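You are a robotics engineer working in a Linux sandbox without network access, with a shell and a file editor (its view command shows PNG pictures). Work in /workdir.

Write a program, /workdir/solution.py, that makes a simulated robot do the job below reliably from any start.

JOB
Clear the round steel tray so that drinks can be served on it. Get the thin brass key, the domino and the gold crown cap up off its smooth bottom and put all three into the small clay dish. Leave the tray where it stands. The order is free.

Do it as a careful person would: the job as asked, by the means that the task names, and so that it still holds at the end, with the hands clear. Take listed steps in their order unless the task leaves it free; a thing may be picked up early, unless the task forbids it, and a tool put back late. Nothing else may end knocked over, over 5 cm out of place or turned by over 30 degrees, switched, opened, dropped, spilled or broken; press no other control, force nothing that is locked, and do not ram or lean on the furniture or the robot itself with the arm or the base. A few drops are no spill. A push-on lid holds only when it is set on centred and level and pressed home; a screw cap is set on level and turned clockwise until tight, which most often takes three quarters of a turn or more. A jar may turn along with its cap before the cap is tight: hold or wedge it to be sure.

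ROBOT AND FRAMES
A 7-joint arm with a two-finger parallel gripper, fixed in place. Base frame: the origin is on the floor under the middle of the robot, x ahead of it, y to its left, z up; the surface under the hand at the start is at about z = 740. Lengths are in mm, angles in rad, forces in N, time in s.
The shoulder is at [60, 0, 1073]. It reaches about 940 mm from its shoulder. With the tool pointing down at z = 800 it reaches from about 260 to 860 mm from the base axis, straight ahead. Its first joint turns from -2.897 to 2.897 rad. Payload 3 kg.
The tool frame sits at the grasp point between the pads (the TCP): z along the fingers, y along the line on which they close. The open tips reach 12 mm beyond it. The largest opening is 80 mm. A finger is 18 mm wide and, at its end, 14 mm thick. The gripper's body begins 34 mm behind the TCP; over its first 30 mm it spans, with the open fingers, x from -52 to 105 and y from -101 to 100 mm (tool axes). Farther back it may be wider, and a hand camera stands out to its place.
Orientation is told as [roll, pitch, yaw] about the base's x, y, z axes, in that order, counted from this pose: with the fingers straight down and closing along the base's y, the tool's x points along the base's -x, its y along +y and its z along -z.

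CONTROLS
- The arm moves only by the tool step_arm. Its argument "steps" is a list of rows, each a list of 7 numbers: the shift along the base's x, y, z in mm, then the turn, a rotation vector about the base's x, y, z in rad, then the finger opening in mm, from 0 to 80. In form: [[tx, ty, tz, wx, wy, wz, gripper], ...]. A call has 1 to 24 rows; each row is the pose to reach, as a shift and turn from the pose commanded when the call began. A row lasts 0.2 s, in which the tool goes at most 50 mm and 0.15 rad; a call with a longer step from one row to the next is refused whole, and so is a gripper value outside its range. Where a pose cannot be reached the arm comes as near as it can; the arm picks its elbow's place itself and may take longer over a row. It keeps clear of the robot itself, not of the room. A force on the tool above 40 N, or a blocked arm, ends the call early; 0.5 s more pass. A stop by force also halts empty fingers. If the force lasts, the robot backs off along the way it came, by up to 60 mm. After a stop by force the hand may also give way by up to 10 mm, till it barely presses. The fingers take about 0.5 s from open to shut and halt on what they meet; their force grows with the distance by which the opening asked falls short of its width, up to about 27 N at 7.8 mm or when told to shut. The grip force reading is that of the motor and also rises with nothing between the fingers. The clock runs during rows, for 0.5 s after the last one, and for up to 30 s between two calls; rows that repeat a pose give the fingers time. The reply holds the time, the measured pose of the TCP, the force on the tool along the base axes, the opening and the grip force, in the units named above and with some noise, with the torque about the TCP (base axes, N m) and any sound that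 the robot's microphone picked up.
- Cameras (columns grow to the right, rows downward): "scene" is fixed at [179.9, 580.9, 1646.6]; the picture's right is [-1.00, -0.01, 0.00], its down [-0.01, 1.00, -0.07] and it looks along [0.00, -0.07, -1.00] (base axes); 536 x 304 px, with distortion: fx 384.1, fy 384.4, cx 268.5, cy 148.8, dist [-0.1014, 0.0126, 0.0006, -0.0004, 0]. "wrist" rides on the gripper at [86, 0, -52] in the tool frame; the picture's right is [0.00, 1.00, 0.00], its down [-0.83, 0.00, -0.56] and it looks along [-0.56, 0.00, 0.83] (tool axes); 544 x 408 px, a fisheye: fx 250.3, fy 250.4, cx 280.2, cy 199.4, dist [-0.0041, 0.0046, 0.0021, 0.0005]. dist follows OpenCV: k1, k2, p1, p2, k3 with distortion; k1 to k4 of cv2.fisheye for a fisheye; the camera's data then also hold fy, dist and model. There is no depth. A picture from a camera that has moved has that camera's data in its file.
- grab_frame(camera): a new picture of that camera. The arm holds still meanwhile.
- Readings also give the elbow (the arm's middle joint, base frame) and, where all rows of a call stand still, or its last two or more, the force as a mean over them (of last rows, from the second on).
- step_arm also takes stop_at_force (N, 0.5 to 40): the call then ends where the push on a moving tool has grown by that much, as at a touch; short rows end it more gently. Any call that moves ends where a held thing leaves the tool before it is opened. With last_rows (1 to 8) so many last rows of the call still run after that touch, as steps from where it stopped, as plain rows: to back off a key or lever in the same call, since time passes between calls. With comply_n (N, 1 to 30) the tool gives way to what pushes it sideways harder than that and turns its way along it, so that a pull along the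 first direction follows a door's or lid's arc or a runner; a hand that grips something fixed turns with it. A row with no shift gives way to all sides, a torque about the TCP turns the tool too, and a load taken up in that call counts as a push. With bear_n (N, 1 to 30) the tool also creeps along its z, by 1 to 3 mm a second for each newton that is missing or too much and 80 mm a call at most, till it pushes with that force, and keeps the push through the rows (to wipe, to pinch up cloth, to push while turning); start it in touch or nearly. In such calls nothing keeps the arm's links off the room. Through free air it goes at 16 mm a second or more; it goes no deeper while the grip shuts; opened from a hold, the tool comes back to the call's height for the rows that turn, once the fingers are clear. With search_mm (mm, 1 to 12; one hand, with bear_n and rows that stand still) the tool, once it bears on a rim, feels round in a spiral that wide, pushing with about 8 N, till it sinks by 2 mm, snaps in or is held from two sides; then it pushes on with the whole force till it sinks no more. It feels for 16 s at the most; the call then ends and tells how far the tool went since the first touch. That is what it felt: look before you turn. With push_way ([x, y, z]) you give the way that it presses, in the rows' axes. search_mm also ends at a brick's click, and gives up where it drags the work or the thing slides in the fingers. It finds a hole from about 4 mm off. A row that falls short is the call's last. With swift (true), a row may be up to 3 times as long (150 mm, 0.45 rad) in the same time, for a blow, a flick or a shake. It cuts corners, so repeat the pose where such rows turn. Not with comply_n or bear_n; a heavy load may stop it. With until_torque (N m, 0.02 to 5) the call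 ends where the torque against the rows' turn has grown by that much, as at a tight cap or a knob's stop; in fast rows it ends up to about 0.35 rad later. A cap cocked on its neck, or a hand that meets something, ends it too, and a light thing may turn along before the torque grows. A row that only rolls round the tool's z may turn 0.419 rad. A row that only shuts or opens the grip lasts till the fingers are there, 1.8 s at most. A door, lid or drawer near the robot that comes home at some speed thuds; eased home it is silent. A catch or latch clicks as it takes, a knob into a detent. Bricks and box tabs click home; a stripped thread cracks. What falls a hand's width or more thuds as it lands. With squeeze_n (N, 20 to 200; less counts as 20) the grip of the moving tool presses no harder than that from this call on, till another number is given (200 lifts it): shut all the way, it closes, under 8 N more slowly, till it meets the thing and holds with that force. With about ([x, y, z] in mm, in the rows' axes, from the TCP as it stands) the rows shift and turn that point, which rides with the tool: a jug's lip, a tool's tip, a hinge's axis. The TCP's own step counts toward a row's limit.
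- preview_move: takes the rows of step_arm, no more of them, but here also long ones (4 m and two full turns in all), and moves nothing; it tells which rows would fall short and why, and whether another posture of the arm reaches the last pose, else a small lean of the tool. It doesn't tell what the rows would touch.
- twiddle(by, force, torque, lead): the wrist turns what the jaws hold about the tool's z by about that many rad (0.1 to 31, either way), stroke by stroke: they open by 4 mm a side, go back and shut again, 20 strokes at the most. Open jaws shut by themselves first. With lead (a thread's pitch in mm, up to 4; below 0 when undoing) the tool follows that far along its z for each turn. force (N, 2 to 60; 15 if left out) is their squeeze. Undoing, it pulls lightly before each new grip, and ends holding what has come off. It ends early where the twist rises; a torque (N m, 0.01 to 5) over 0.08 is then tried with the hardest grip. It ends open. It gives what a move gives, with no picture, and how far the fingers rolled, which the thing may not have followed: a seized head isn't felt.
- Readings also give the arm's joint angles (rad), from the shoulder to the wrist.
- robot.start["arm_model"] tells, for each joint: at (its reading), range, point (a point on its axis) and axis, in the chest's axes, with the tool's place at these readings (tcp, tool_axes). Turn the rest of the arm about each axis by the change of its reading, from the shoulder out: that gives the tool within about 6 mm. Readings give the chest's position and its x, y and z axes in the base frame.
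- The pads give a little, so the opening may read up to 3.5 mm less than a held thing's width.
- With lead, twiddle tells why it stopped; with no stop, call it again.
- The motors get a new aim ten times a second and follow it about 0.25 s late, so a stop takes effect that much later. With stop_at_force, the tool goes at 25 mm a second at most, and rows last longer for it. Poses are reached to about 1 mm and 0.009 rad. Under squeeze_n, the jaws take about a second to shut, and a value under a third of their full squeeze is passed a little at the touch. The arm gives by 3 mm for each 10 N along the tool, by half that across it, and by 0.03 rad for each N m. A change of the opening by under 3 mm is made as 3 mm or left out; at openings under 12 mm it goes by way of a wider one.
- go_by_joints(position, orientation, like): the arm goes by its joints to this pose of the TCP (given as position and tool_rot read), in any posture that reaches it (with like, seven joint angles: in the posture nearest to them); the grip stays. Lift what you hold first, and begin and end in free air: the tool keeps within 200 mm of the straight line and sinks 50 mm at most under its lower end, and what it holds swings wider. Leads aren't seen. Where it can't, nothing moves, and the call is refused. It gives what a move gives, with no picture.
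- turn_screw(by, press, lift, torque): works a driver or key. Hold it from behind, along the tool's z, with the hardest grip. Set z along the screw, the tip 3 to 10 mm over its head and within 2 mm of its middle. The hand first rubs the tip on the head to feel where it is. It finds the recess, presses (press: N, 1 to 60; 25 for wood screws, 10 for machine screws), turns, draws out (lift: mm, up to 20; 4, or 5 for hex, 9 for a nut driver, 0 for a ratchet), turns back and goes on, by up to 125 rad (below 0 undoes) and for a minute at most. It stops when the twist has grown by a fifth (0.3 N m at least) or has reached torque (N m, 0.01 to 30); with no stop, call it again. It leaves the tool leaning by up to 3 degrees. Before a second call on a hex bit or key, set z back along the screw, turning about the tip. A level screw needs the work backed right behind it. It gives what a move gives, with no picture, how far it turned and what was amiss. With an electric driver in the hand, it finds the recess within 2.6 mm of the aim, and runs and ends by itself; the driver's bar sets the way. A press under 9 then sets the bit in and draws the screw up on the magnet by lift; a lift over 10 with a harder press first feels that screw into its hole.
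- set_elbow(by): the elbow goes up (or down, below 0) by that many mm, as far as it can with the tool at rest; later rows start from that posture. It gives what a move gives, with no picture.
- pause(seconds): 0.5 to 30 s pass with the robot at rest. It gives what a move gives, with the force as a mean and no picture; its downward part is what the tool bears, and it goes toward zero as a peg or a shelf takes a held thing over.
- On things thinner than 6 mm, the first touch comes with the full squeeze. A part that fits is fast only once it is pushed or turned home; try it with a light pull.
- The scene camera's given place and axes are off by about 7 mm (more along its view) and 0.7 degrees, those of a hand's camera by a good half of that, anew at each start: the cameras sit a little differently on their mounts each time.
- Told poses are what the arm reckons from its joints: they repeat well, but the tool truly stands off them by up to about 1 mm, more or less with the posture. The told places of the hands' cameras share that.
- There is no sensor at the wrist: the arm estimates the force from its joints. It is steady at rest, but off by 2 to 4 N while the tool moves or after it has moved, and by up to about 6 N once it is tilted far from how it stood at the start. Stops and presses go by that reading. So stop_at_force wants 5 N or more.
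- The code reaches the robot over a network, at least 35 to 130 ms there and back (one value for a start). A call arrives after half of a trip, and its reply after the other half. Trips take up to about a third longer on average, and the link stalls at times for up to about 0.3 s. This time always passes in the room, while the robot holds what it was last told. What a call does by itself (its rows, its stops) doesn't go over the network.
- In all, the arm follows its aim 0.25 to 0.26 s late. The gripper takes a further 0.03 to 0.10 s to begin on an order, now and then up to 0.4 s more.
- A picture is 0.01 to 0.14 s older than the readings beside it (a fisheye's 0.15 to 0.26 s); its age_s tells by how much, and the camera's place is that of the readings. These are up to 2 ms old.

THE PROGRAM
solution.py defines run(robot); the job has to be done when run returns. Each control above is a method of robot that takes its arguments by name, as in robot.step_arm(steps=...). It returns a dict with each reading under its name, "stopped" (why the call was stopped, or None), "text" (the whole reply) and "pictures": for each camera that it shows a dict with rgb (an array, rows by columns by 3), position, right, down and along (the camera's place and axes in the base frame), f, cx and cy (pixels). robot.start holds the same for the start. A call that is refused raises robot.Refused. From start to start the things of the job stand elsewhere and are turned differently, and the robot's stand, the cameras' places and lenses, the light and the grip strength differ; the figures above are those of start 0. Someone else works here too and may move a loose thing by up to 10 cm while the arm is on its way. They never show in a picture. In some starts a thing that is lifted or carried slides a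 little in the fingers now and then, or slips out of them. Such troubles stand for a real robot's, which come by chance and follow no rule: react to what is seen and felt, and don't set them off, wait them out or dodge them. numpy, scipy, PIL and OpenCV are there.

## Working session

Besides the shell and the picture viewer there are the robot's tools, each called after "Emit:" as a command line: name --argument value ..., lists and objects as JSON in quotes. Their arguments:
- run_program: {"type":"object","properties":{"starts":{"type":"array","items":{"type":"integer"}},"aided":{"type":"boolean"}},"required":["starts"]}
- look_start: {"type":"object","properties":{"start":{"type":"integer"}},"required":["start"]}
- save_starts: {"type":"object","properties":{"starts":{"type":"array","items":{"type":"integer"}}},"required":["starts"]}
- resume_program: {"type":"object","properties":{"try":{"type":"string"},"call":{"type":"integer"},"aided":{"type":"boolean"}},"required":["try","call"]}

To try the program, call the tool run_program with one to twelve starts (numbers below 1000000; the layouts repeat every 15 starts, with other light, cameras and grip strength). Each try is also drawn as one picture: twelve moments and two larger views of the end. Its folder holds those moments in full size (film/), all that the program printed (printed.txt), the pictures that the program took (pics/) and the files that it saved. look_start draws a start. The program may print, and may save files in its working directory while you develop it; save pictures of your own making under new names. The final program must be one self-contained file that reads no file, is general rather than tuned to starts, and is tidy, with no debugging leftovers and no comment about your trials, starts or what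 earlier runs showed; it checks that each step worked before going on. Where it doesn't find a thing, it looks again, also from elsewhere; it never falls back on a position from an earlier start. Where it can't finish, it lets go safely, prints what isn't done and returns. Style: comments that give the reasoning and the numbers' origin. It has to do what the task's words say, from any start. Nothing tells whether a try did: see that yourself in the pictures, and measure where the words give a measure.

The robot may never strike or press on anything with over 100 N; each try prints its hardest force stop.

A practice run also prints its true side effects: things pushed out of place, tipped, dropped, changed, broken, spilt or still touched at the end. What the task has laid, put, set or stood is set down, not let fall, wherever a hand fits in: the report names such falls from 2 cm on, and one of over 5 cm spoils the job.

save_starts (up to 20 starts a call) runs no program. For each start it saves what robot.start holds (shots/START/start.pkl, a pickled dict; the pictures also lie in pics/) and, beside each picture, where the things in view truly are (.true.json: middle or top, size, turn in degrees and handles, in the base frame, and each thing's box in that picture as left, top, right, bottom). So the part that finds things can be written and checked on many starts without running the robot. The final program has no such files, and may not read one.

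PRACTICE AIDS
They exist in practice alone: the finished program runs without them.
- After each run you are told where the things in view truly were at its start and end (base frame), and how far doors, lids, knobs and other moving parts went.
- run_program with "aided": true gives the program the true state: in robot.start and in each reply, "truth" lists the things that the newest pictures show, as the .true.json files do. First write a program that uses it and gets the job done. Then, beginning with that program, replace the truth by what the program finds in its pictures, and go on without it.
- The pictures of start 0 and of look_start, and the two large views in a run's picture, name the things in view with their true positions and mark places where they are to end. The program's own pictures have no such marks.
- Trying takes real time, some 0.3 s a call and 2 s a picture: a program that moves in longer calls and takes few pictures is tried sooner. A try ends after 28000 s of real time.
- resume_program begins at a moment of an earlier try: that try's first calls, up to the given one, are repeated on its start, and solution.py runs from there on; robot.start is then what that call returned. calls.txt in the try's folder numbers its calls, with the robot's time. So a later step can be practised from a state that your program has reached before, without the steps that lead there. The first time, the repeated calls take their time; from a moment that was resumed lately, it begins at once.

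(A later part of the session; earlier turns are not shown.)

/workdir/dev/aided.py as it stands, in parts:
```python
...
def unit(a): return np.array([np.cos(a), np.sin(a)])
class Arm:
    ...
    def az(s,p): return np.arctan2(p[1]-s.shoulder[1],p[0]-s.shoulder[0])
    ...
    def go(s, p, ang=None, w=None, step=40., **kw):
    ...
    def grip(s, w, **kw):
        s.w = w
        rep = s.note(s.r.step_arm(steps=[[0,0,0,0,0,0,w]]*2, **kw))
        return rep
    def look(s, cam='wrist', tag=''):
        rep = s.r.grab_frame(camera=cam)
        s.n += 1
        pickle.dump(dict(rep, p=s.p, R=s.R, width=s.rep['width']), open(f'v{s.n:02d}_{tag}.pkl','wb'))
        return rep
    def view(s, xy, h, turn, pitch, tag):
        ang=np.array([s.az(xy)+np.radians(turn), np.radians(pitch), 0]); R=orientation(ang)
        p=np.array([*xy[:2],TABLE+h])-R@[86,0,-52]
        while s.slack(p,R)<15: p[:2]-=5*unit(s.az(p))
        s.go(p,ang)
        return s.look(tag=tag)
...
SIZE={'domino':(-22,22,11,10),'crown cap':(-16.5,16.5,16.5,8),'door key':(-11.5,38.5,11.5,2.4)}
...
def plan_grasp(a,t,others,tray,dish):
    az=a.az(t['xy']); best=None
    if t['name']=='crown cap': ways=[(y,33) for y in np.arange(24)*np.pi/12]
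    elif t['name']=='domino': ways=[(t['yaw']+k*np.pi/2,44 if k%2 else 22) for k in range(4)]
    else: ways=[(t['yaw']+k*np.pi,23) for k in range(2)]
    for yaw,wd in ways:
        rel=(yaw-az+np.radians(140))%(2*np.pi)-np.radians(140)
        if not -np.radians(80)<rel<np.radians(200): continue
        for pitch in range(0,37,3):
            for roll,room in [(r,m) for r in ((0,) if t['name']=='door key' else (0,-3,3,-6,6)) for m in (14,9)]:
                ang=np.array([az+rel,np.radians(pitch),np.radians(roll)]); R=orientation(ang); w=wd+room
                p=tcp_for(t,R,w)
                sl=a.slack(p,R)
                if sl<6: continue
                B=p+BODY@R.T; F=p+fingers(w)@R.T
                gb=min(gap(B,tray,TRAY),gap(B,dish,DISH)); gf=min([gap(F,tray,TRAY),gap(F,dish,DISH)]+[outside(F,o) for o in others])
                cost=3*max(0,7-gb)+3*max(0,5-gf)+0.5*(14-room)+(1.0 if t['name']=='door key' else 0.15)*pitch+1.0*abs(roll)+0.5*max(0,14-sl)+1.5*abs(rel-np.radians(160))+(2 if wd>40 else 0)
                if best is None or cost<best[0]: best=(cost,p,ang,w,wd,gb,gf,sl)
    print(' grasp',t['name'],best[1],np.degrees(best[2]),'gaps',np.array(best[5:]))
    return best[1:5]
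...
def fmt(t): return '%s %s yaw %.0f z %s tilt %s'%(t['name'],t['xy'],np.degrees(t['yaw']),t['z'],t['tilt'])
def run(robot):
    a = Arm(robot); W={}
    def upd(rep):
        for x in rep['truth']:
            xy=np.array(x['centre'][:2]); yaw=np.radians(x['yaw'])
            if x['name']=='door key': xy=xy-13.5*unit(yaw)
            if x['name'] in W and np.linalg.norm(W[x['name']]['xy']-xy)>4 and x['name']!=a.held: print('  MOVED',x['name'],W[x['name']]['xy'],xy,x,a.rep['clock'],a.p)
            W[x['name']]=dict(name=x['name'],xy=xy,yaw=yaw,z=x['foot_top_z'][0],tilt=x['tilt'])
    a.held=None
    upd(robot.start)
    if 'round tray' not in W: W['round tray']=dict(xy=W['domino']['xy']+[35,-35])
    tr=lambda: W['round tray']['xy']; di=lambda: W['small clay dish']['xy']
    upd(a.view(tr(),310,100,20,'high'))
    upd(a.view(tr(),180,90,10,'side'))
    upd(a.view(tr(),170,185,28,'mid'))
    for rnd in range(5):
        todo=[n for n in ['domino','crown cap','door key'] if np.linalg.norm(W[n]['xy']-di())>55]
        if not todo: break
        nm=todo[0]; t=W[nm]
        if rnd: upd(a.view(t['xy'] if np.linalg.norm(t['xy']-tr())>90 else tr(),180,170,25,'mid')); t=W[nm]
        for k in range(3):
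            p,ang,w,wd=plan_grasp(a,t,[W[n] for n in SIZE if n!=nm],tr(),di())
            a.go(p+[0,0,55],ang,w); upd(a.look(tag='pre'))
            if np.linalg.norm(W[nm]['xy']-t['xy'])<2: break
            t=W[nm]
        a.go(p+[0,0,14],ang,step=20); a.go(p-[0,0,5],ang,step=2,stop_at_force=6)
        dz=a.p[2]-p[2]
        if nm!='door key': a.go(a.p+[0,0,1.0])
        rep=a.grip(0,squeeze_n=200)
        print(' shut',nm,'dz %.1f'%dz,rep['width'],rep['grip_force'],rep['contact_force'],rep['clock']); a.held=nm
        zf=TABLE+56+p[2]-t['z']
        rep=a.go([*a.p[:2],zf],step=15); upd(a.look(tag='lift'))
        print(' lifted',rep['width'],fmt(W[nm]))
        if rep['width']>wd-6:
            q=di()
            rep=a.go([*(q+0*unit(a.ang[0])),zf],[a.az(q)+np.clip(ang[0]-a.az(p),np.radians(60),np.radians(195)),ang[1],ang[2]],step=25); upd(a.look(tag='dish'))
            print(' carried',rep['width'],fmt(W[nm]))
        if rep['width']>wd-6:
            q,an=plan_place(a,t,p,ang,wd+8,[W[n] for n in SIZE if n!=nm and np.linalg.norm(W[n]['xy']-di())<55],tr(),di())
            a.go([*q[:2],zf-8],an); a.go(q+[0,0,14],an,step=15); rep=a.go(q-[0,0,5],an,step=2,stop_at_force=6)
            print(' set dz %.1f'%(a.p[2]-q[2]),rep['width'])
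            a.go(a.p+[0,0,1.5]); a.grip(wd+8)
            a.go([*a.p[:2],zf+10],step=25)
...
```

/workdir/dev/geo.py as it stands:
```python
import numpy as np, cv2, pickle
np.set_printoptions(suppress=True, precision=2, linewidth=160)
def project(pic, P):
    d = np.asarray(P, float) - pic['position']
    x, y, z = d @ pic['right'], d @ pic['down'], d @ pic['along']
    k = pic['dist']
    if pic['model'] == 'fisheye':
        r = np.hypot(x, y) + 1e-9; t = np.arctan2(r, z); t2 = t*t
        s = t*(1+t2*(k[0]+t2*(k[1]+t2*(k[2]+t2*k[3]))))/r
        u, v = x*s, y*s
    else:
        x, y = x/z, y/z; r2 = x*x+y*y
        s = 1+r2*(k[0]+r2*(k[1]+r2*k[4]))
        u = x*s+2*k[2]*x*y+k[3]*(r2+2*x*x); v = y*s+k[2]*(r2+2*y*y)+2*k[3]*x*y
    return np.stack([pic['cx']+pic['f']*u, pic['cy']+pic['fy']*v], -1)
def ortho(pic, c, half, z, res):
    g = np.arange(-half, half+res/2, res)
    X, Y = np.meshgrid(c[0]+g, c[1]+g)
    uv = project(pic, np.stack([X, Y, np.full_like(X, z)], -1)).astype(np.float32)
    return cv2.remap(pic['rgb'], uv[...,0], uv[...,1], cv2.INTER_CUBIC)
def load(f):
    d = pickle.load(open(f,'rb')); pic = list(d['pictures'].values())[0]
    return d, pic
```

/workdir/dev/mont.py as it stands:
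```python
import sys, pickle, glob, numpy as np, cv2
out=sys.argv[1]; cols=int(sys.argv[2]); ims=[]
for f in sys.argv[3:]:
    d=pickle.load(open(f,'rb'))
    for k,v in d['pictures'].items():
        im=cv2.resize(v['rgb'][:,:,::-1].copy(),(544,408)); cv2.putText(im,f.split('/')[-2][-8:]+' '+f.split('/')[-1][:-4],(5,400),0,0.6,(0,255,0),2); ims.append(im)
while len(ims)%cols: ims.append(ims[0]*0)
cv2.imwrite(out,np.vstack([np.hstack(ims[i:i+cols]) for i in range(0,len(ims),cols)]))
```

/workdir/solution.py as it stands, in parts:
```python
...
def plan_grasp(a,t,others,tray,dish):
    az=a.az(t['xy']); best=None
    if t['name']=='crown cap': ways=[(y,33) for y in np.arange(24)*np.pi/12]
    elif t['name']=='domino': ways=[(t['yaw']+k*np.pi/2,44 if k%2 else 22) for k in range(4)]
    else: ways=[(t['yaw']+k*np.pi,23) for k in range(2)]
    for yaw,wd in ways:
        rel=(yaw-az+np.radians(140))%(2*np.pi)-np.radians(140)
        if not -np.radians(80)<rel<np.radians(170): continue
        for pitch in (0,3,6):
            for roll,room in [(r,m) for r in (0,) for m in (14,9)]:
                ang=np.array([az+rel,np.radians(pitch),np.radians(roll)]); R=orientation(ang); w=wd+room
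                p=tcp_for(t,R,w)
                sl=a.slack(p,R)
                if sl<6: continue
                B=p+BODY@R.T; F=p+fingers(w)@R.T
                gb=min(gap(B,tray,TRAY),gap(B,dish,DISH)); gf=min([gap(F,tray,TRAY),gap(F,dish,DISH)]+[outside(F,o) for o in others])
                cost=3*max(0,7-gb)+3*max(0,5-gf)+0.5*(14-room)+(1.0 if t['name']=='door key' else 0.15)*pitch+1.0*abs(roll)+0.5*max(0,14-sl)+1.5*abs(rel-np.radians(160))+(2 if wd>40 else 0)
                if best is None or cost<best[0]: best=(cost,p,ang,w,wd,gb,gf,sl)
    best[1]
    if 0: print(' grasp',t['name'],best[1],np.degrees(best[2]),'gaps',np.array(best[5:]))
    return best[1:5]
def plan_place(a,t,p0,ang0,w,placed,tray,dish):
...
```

Emit:
run_program --starts '[0]' --aided true

```text
start 0: the program ran to its end; ended at 175 s after 135 calls; force stops 0; side effects: none; picture: runs/009_start0/film.png
truly, at the start (base frame, mm): domino middle [167.0, 701.0, 749.0], turned 45.0 degrees; small clay dish middle [318.0, 429.0, 757.0], turned -106.0 degrees; crown cap middle [252.0, 688.0, 748.0], turned 45.0 degrees; door key middle [210.0, 617.0, 745.0], turned 45.0 degrees; round tray middle [202.0, 666.0, 763.0], turned 45.0 degrees
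truly, at the end (base frame, mm): domino middle [172.0, 696.0, 749.0], turned 45.0 degrees; small clay dish middle [318.0, 429.0, 757.0], turned -106.0 degrees; crown cap middle [237.0, 686.0, 748.0], turned 48.0 degrees; door key middle [209.0, 629.0, 745.0], turned 45.0 degrees; round tray middle [202.0, 666.0, 763.0], turned 45.0 degrees
tch 25 press 2 dz 0.2 -0.1 asked (-30, -20) got [-28. -17.] turn 0.0 tray [0. 0.] F [-0.3, -1.8, 0.2] [0.7, 1.3, 1.0]
   go [243.4 689.4 782. ] [240.02  24.92   0.  ] -> [ 0.7 -0.8 -3. ] [-0.05  0.    0.1 ] F [-0.2, -1.5, -2.4] w 0.0 t 68.5 None
cap pitch 25 press 2 dz 0.1 0.2 asked (28, 18) got [24. 17.] turn 0.0 tray [0. 0.] F [-1.0, -0.7, -1.0] [-2.3, -1.2, 2.7]
cap pitch 35 press 1.5 dz 0.3 -0.1 asked (-30, -20) got [-27. -17.] turn 1.0 tray [0. 0.] F [0.1, -1.9, -1.0] [0.6, 0.8, 2.4]
cap pitch 35 press 1.5 dz 0.2 0.2 asked (28, 18) got [25. 17.] turn 1.0 tray [0. 0.] F [-0.9, -0.3, -1.2] [-1.7, -0.3, 0.2]
ino pitch 0 press 1 dz 0.5 0.1 asked (20, -30) got [ 17. -27.] turn 0.0 tray [0. 0.] F [-0.6, -0.4, 0.1] [-1.6, 1.0, 1.5]
ino pitch 0 press 1 dz 0.6 -0.1 asked (-18, 28) got [-16.  26.] turn 0.0 tray [0. 0.] F [-1.9, -1.1, 1.7] [-0.1, -1.8, 1.2]
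ino pitch 25 press 1 dz 0.6 -0.1 asked (20, -30) got [ 17. -27.] turn 0.0 tray [0. 0.] F [-0.5, -0.1, -1.3] [-1.0, -0.1, 1.7]
ino pitch 25 press 1 dz 0.7 -0.3 asked (-18, 28) got [-15.  25.] turn 0.0 tray [0. 0.] F [-0.4, -1.2, -0.8] [0.6, -2.6, 2.3]
   go [190.6 671.6 784.2] [240.01  24.92  -0.1 ] -> [ 1.1 -1.3 -2.7] [ 0.01 -0.23  0.1 ] F [-0.2, -0.2, -1.9] w 0.0 t 122.4 None
ino pitch 25 press 2 dz 0.8 -0.3 asked (20, -30) got [ 18. -28.] turn 0.0 tray [0. 0.] F [-0.8, -0.9, -0.8] [-1.3, 2.0, 1.3]
   go [172.2 700.8 784.4] [239.79  24.81   0.  ] -> [-1.  -0.7 -2.7] [ 0.11 -0.11  0.  ] F [-1.0, 0.1, -1.9] w 0.0 t 129.8 None
ino pitch 25 press 2 dz 0.4 0.3 asked (-18, 28) got [-16.  26.] turn 0.0 tray [0. 0.] F [-0.1, -1.2, -0.9] [0.5, -1.9, 3.8]
key pitch 0 press 1 dz 0.9 -0.2 asked (0, 30) got [ 0. 25.] turn 0.0 tray [0. 0.] F [-1.3, -1.0, -0.3] [-1.8, -2.7, 3.1]
key pitch 0 press 1 dz 1.0 0.0 asked (0, -28) got [ -1. -21.] turn 0.0 tray [0. 0.] F [-1.3, -0.4, -0.2] [-1.5, 0.0, 2.8]
key pitch 20 press 1 dz 0.7 0.0 asked (0, 30) got [-0.33 25.34] turn -2.0 tray [0. 0.] F [-1.9, -0.9, -1.5] [-1.1, -1.8, 1.3]
key pitch 20 press 1 dz 0.8 0.0 asked (0, -28) got [  0.16 -19.17] turn 1.0 tray [0. 0.] F [-1.9, -0.7, -0.9] [-0.9, 1.5, 2.3]
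   go [202.  650.7 776.1] [239.95  19.82  -0.11] -> [-0.9  0.4 -2.5] [ 0.04 -0.11 -0.11] F [-1.2, -1.9, -0.3] w 0.0 t 167.5 None
key pitch 20 press 2 dz 0.9 -0.2 asked (0, 30) got [ 0.84 27.17] turn -1.0 tray [0. 0.] F [-0.1, -0.6, -0.7] [0.0, -1.8, 3.8]
key pitch 20 press 2 dz 0.9 -0.2 asked (0, -28) got [ -0.67 -25.34] turn 2.0 tray [0. 0.] F [-0.7, -0.8, -0.2] [-1.2, 0.4, 3.4]
```

```bash
cd /workdir; python3 - <<'E'
s=open('dev/aided.py').read()
s=s[:s.index('def run(robot)')]
s+='''
def run(robot):
    a=Arm(robot); W={}
    def upd(rep):
        for x in rep['truth']:
            xy=np.array(x['centre'][:2]); yaw=np.radians(x['yaw'])
            if x['name']=='door key': xy=xy-13.5*unit(yaw)
            W[x['name']]=dict(name=x['name'],xy=xy,yaw=yaw,z=x['foot_top_z'][0],tilt=x['tilt'])
    upd(robot.start)
    if 'round tray' not in W: W['round tray']=dict(xy=W['domino']['xy']+[35,-35])
    tr=lambda: W['round tray']['xy']; di=lambda: W['small clay dish']['xy']
    rng=np.random.default_rng(int(robot.start['pictures']['scene']['rgb'].sum())%1000)
    upd(a.view(tr(),310,100,20,'high')); upd(a.view(tr(),180,90,10,'side')); upd(a.view(tr(),170,160,22,'mid'))
    def pick(nm):
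        t=W[nm]; p,ang,w,wd=plan_grasp(a,t,[W[n] for n in SIZE if n!=nm],tr(),di())
        a.go([*a.p[:2],max(a.p[2],815)]); a.go([*p[:2],812],ang,w); upd(a.look(tag='pre'))
        a.go(p+[0,0,12],ang,step=20); a.go(p-[0,0,5],ang,step=2,stop_at_force=6); a.grip(0,squeeze_n=20)
        return a.go([*p[:2],812],step=15)['width']>12
    for nm in ['domino','crown cap','door key']:
        for k in range(4):
            try:
                if W[nm]['z']>750 or not pick(nm): break
            except TypeError: break
            u=(tr()-di())/np.linalg.norm(tr()-di()); b=np.arctan2(u[1],u[0])+{'domino':-.9,'crown cap':.9,'door key':0}[nm]
            q=di()+unit(b)*rng.uniform(68,76)
            a.go([*q,812],[a.az(q)+np.radians(rng.uniform(30,150)),0,0]); a.grip(60); 
            upd(a.view(q,310,130,15,'search')); upd(a.view(W[nm]['xy'],170,130,15,'close')); print(fmt(W[nm]),np.linalg.norm(W[nm]['xy']-di()))
            if W[nm]['tilt']>60 or nm=='door key': break
        try:
            if W[nm]['tilt']>60 and pick(nm):
                q=tr()+unit(rng.uniform(0,6.3))*rng.uniform(0,135); a.go([*q,812]); a.grip(60)
                upd(a.view(tr(),170,150,20,'mid')); print('tray',fmt(W[nm]),np.linalg.norm(W[nm]['xy']-tr()))
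        except TypeError: pass
    upd(a.view((tr()+di())/2,330,130,15,'search')); upd(a.look('scene','scene'))
'''
s=s.replace("for pitch in range(0,37,3):","for pitch in (0,3,6):").replace("((0,) if t['name']=='door key' else (0,-3,3,-6,6))","(0,)").replace("np.radians(200): continue","np.radians(170): continue")
s=s.replace("    print(' grasp'","    best[1]\n    if 0: print(' grasp'")
open('solution.py','w').write(s)
E
```

```text
(no output)
```

Emit:
run_program --starts '[31,35,37,34]' --aided true

```text
start 31: the program ran to its end; ended at 98 s after 71 calls; force stops 0; side effects: crown tipped; crown was dropped, not set down; cellar key was dropped, not set down; domino was dropped, not set down; domino was let fall 5 cm into its place; crown cap was let fall 5 cm into its place; picture: runs/010_start31/film.png
truly, at the start (base frame, mm): domino middle [43.0, 665.0, 749.0], turned 45.0 degrees; small clay dish middle [449.0, 396.0, 757.0], turned -158.0 degrees; crown cap middle [129.0, 652.0, 748.0], turned 45.0 degrees; door key middle [86.0, 581.0, 745.0], turned 45.0 degrees; round tray middle [79.0, 630.0, 763.0], turned 45.0 degrees
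truly, at the end (base frame, mm): domino middle [123.0, 628.0, 749.0], turned -128.0 degrees; small clay dish middle [449.0, 396.0, 757.0], turned -158.0 degrees; crown cap middle [152.0, 663.0, 748.0], turned 177.0 degrees; door key middle [346.0, 489.0, 741.0], turned 166.0 degrees; round tray middle [79.0, 632.0, 763.0], turned 45.0 degrees
domino [438. 511.] yaw -129 z 740.0 tilt 180 115.52488909321661
tray domino [123. 627.] yaw -128 z 744.0 tilt 180 44.10215414239989
crown cap [361. 369.] yaw 164 z 740.0 tilt 180 92.04890004774636
tray crown cap [152. 663.] yaw 177 z 744.0 tilt 180 79.30952023559341
door key [359.1  485.73] yaw 166 z 740.0 tilt 0 127.02122541282499

start 35: the program ran to its end; ended at 131 s after 95 calls; force stops 0; side effects: crown tipped; crown was dropped, not set down; domino was let fall 5 cm into its place; crown cap was let fall 6 cm into its place; door key was let fall 4 cm into its place; picture: runs/010_start35/film.png
truly, at the start (base frame, mm): domino middle [112.0, 663.0, 749.0], turned 45.0 degrees; small clay dish middle [456.0, 437.0, 757.0], turned 25.0 degrees; crown cap middle [197.0, 650.0, 748.0], turned 45.0 degrees; door key middle [154.0, 579.0, 745.0], turned 45.0 degrees
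truly, at the end (base frame, mm): 
domino [411. 620.] yaw 110 z 740.0 tilt 0 188.45158529447292
domino [460. 564.] yaw -56 z 740.0 tilt 0 127.06297651164952
domino [437. 544.] yaw 164 z 740.0 tilt 0 108.67382389517726
domino [437. 544.] yaw 164 z 740.0 tilt 0 108.67382389517726
crown cap [197. 650.] yaw 45 z 744.0 tilt 0 335.3356527421443
door key [144.45 569.45] yaw 45 z 744.0 tilt 0 338.53353053239186

start 37: the program ran to its end; ended at 96 s after 63 calls; force stops 0; side effects: cellar key was dropped, not set down; domino was dropped, not set down; domino was let fall 6 cm into its place; crown cap was let fall 4 cm into its place; door key was let fall 5 cm into its place; picture: runs/010_start37/film.png
truly, at the start (base frame, mm): domino middle [83.0, 634.0, 749.0], turned 45.0 degrees; small clay dish middle [357.0, 430.0, 757.0], turned -63.0 degrees; crown cap middle [168.0, 621.0, 748.0], turned 45.0 degrees; door key middle [125.0, 550.0, 745.0], turned 45.0 degrees; round tray middle [118.0, 599.0, 763.0], turned 45.0 degrees
truly, at the end (base frame, mm): 
domino [ 83. 634.] yaw 45 z 744.0 tilt 0 341.6021077218348
crown cap [168. 621.] yaw 45 z 744.0 tilt 0 268.7042984397533
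door key [115.45 540.45] yaw 45 z 744.0 tilt 0 265.6022230823909

start 34: the program ran to its end; ended at 97 s after 63 calls; force stops 0; side effects: crown on the floor; crown was dropped, not set down; domino was dropped, not set down; domino was let fall 6 cm into its place; door key was let fall 4 cm into its place; picture: runs/010_start34/film.png
truly, at the start (base frame, mm): domino middle [29.0, 651.0, 749.0], turned 45.0 degrees; small clay dish middle [321.0, 285.0, 757.0], turned 35.0 degrees; crown cap middle [114.0, 638.0, 748.0], turned 45.0 degrees; door key middle [72.0, 567.0, 745.0], turned 45.0 degrees; round tray middle [64.0, 616.0, 763.0], turned 45.0 degrees
truly, at the end (base frame, mm): 
domino [ 29. 651.] yaw 45 z 744.0 tilt 0 468.20935488304804
  TEXT 61.2 ['heard: thud']
crown cap [114. 638.] yaw 45 z 744.0 tilt 0 409.21632421006865
door key [ 62.45 557.45] yaw 45 z 744.0 tilt 0 375.6024731787089
```

```bash
cd /workdir; ls runs/010_start3[157]/*.pkl | tr '\n' ' ' | sed 's/runs\/010_//g'; python3 dev/mont.py m.png 3 runs/010_start31/v0[5-68]*.pkl runs/010_start31/v1[0-46-7]*.pkl runs/010_start37/v0[56]*.pkl
```

```text
start31/v01_high.pkl start31/v02_side.pkl start31/v03_mid.pkl start31/v04_pre.pkl start31/v05_search.pkl start31/v06_close.pkl start31/v07_pre.pkl start31/v08_mid.pkl start31/v09_pre.pkl start31/v10_search.pkl start31/v11_close.pkl start31/v12_pre.pkl start31/v13_mid.pkl start31/v14_pre.pkl start31/v15_search.pkl start31/v16_close.pkl start31/v17_search.pkl start31/v18_scene.pkl start35/v01_high.pkl start35/v02_side.pkl start35/v03_mid.pkl start35/v04_pre.pkl start35/v05_search.pkl start35/v06_close.pkl start35/v07_pre.pkl start35/v08_search.pkl start35/v09_close.pkl start35/v10_pre.pkl start35/v11_search.pkl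 start35/v12_close.pkl start35/v13_pre.pkl start35/v14_search.pkl start35/v15_close.pkl start35/v16_pre.pkl start35/v17_search.pkl start35/v18_close.pkl start35/v19_pre.pkl start35/v20_pre.pkl start35/v21_search.pkl start35/v22_close.pkl start35/v23_search.pkl start35/v24_scene.pkl start37/v01_high.pkl start37/v02_side.pkl start37/v03_mid.pkl start37/v04_pre.pkl start37/v05_search.pkl start37/v06_close.pkl start37/v07_pre.pkl start37/v08_pre.pkl start37/v09_search.pkl start37/v10_close.pkl start37/v11_pre.pkl start37/v12_pre.pkl start37/v13_search.pkl start37/v14_close.pkl start37/v15_search.pkl start37/v16_scene.pkl 
```

View /workdir/m.png

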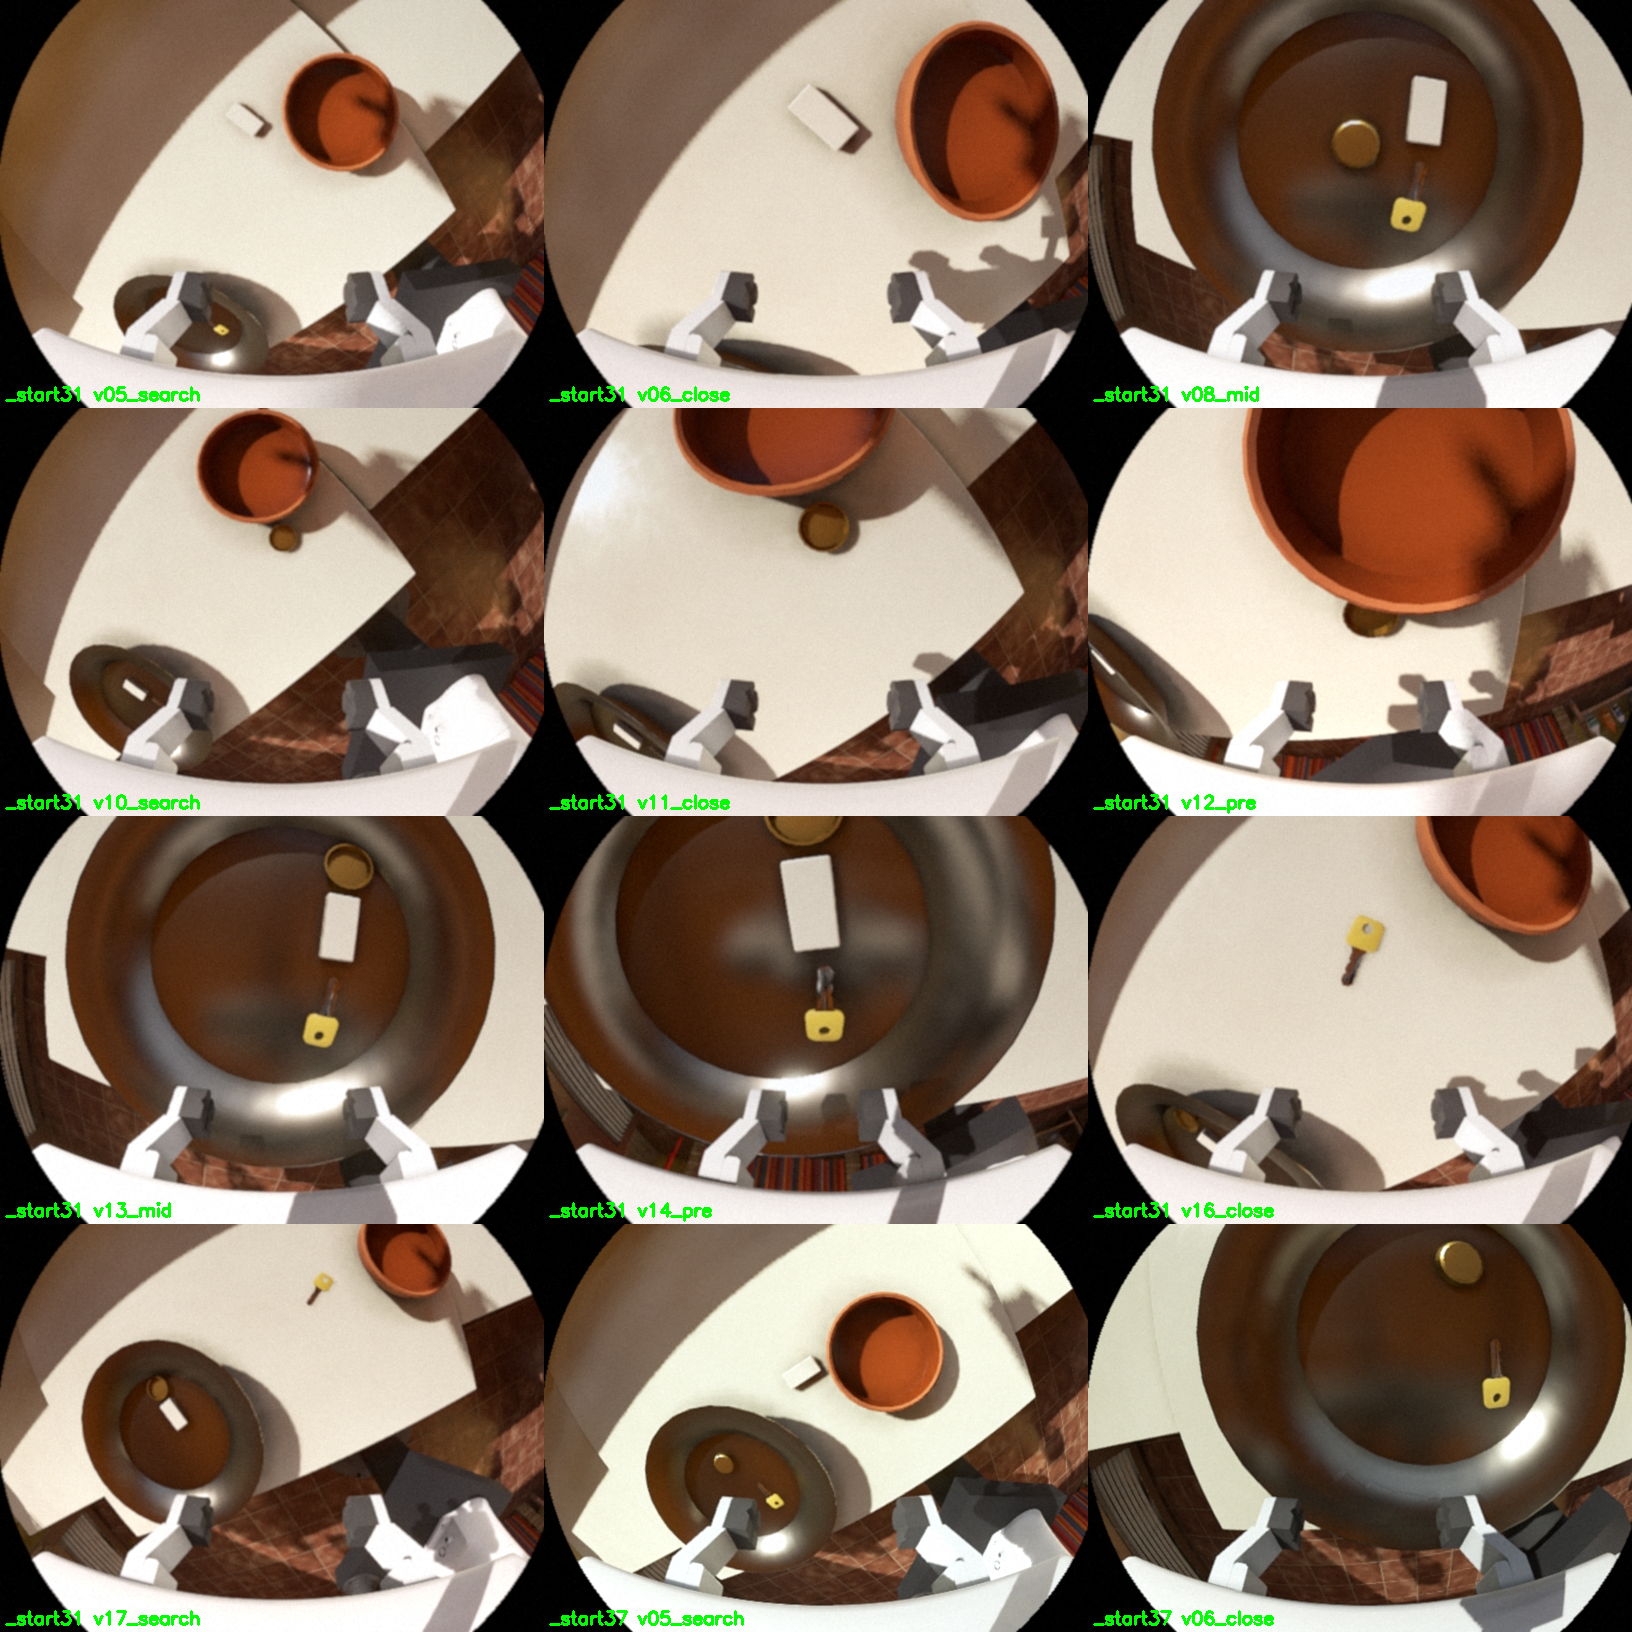

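```bash
cd /workdir; python3 - <<'E'
import sys; sys.path.insert(0,'/workdir/dev')
from geo import *
import glob
def feat(f,c,z=750):
    d,p=load(f); o=ortho(p,c,90,z,0.6).astype(np.float32)
    L=np.log(cv2.GaussianBlur(o,(0,0),1.0)+10)
    Y=2*L[...,1]-L[...,0]-L[...,2]
    gx=cv2.Sobel(L,cv2.CV_32F,1,0)/8; gy=cv2.Sobel(L,cv2.CV_32F,0,1)/8
    e=(gx*gx+gy*gy).sum(2); g0=9*np.median(e)
    g=lambda a: cv2.cvtColor(np.clip(a*255,0,255).astype(np.uint8),cv2.COLOR_GRAY2BGR)
    return np.vstack([o[:,:,::-1].astype(np.uint8),g((Y+.2)/1.0),g(e/(e+g0))])
A=[('005_start10/v09_pre',(246,797)),('005_start13/v03_mid',(346,757)),('005_start13/v02_side',(346,757)),('010_start31/v06_close',(438,480)),('010_start31/v13_mid',(100,640)),('006_start19/v17_indish',(321,285))]
B=[('010_start35/v03_mid',(147,628)),('010_start34/v02_side',(64,616)),('010_start37/v05_search',(290,500)),('006_start21/v09_pre',(84,565)),('010_start35/v06_close',(411,620)),('006_start16/v01_high',(79,630))]
cv2.imwrite('m.png',np.vstack([np.hstack([feat(f'runs/{f}.pkl',c) for f,c in S]) for S in (A,B)]))
E
```

```text
(no output)
```

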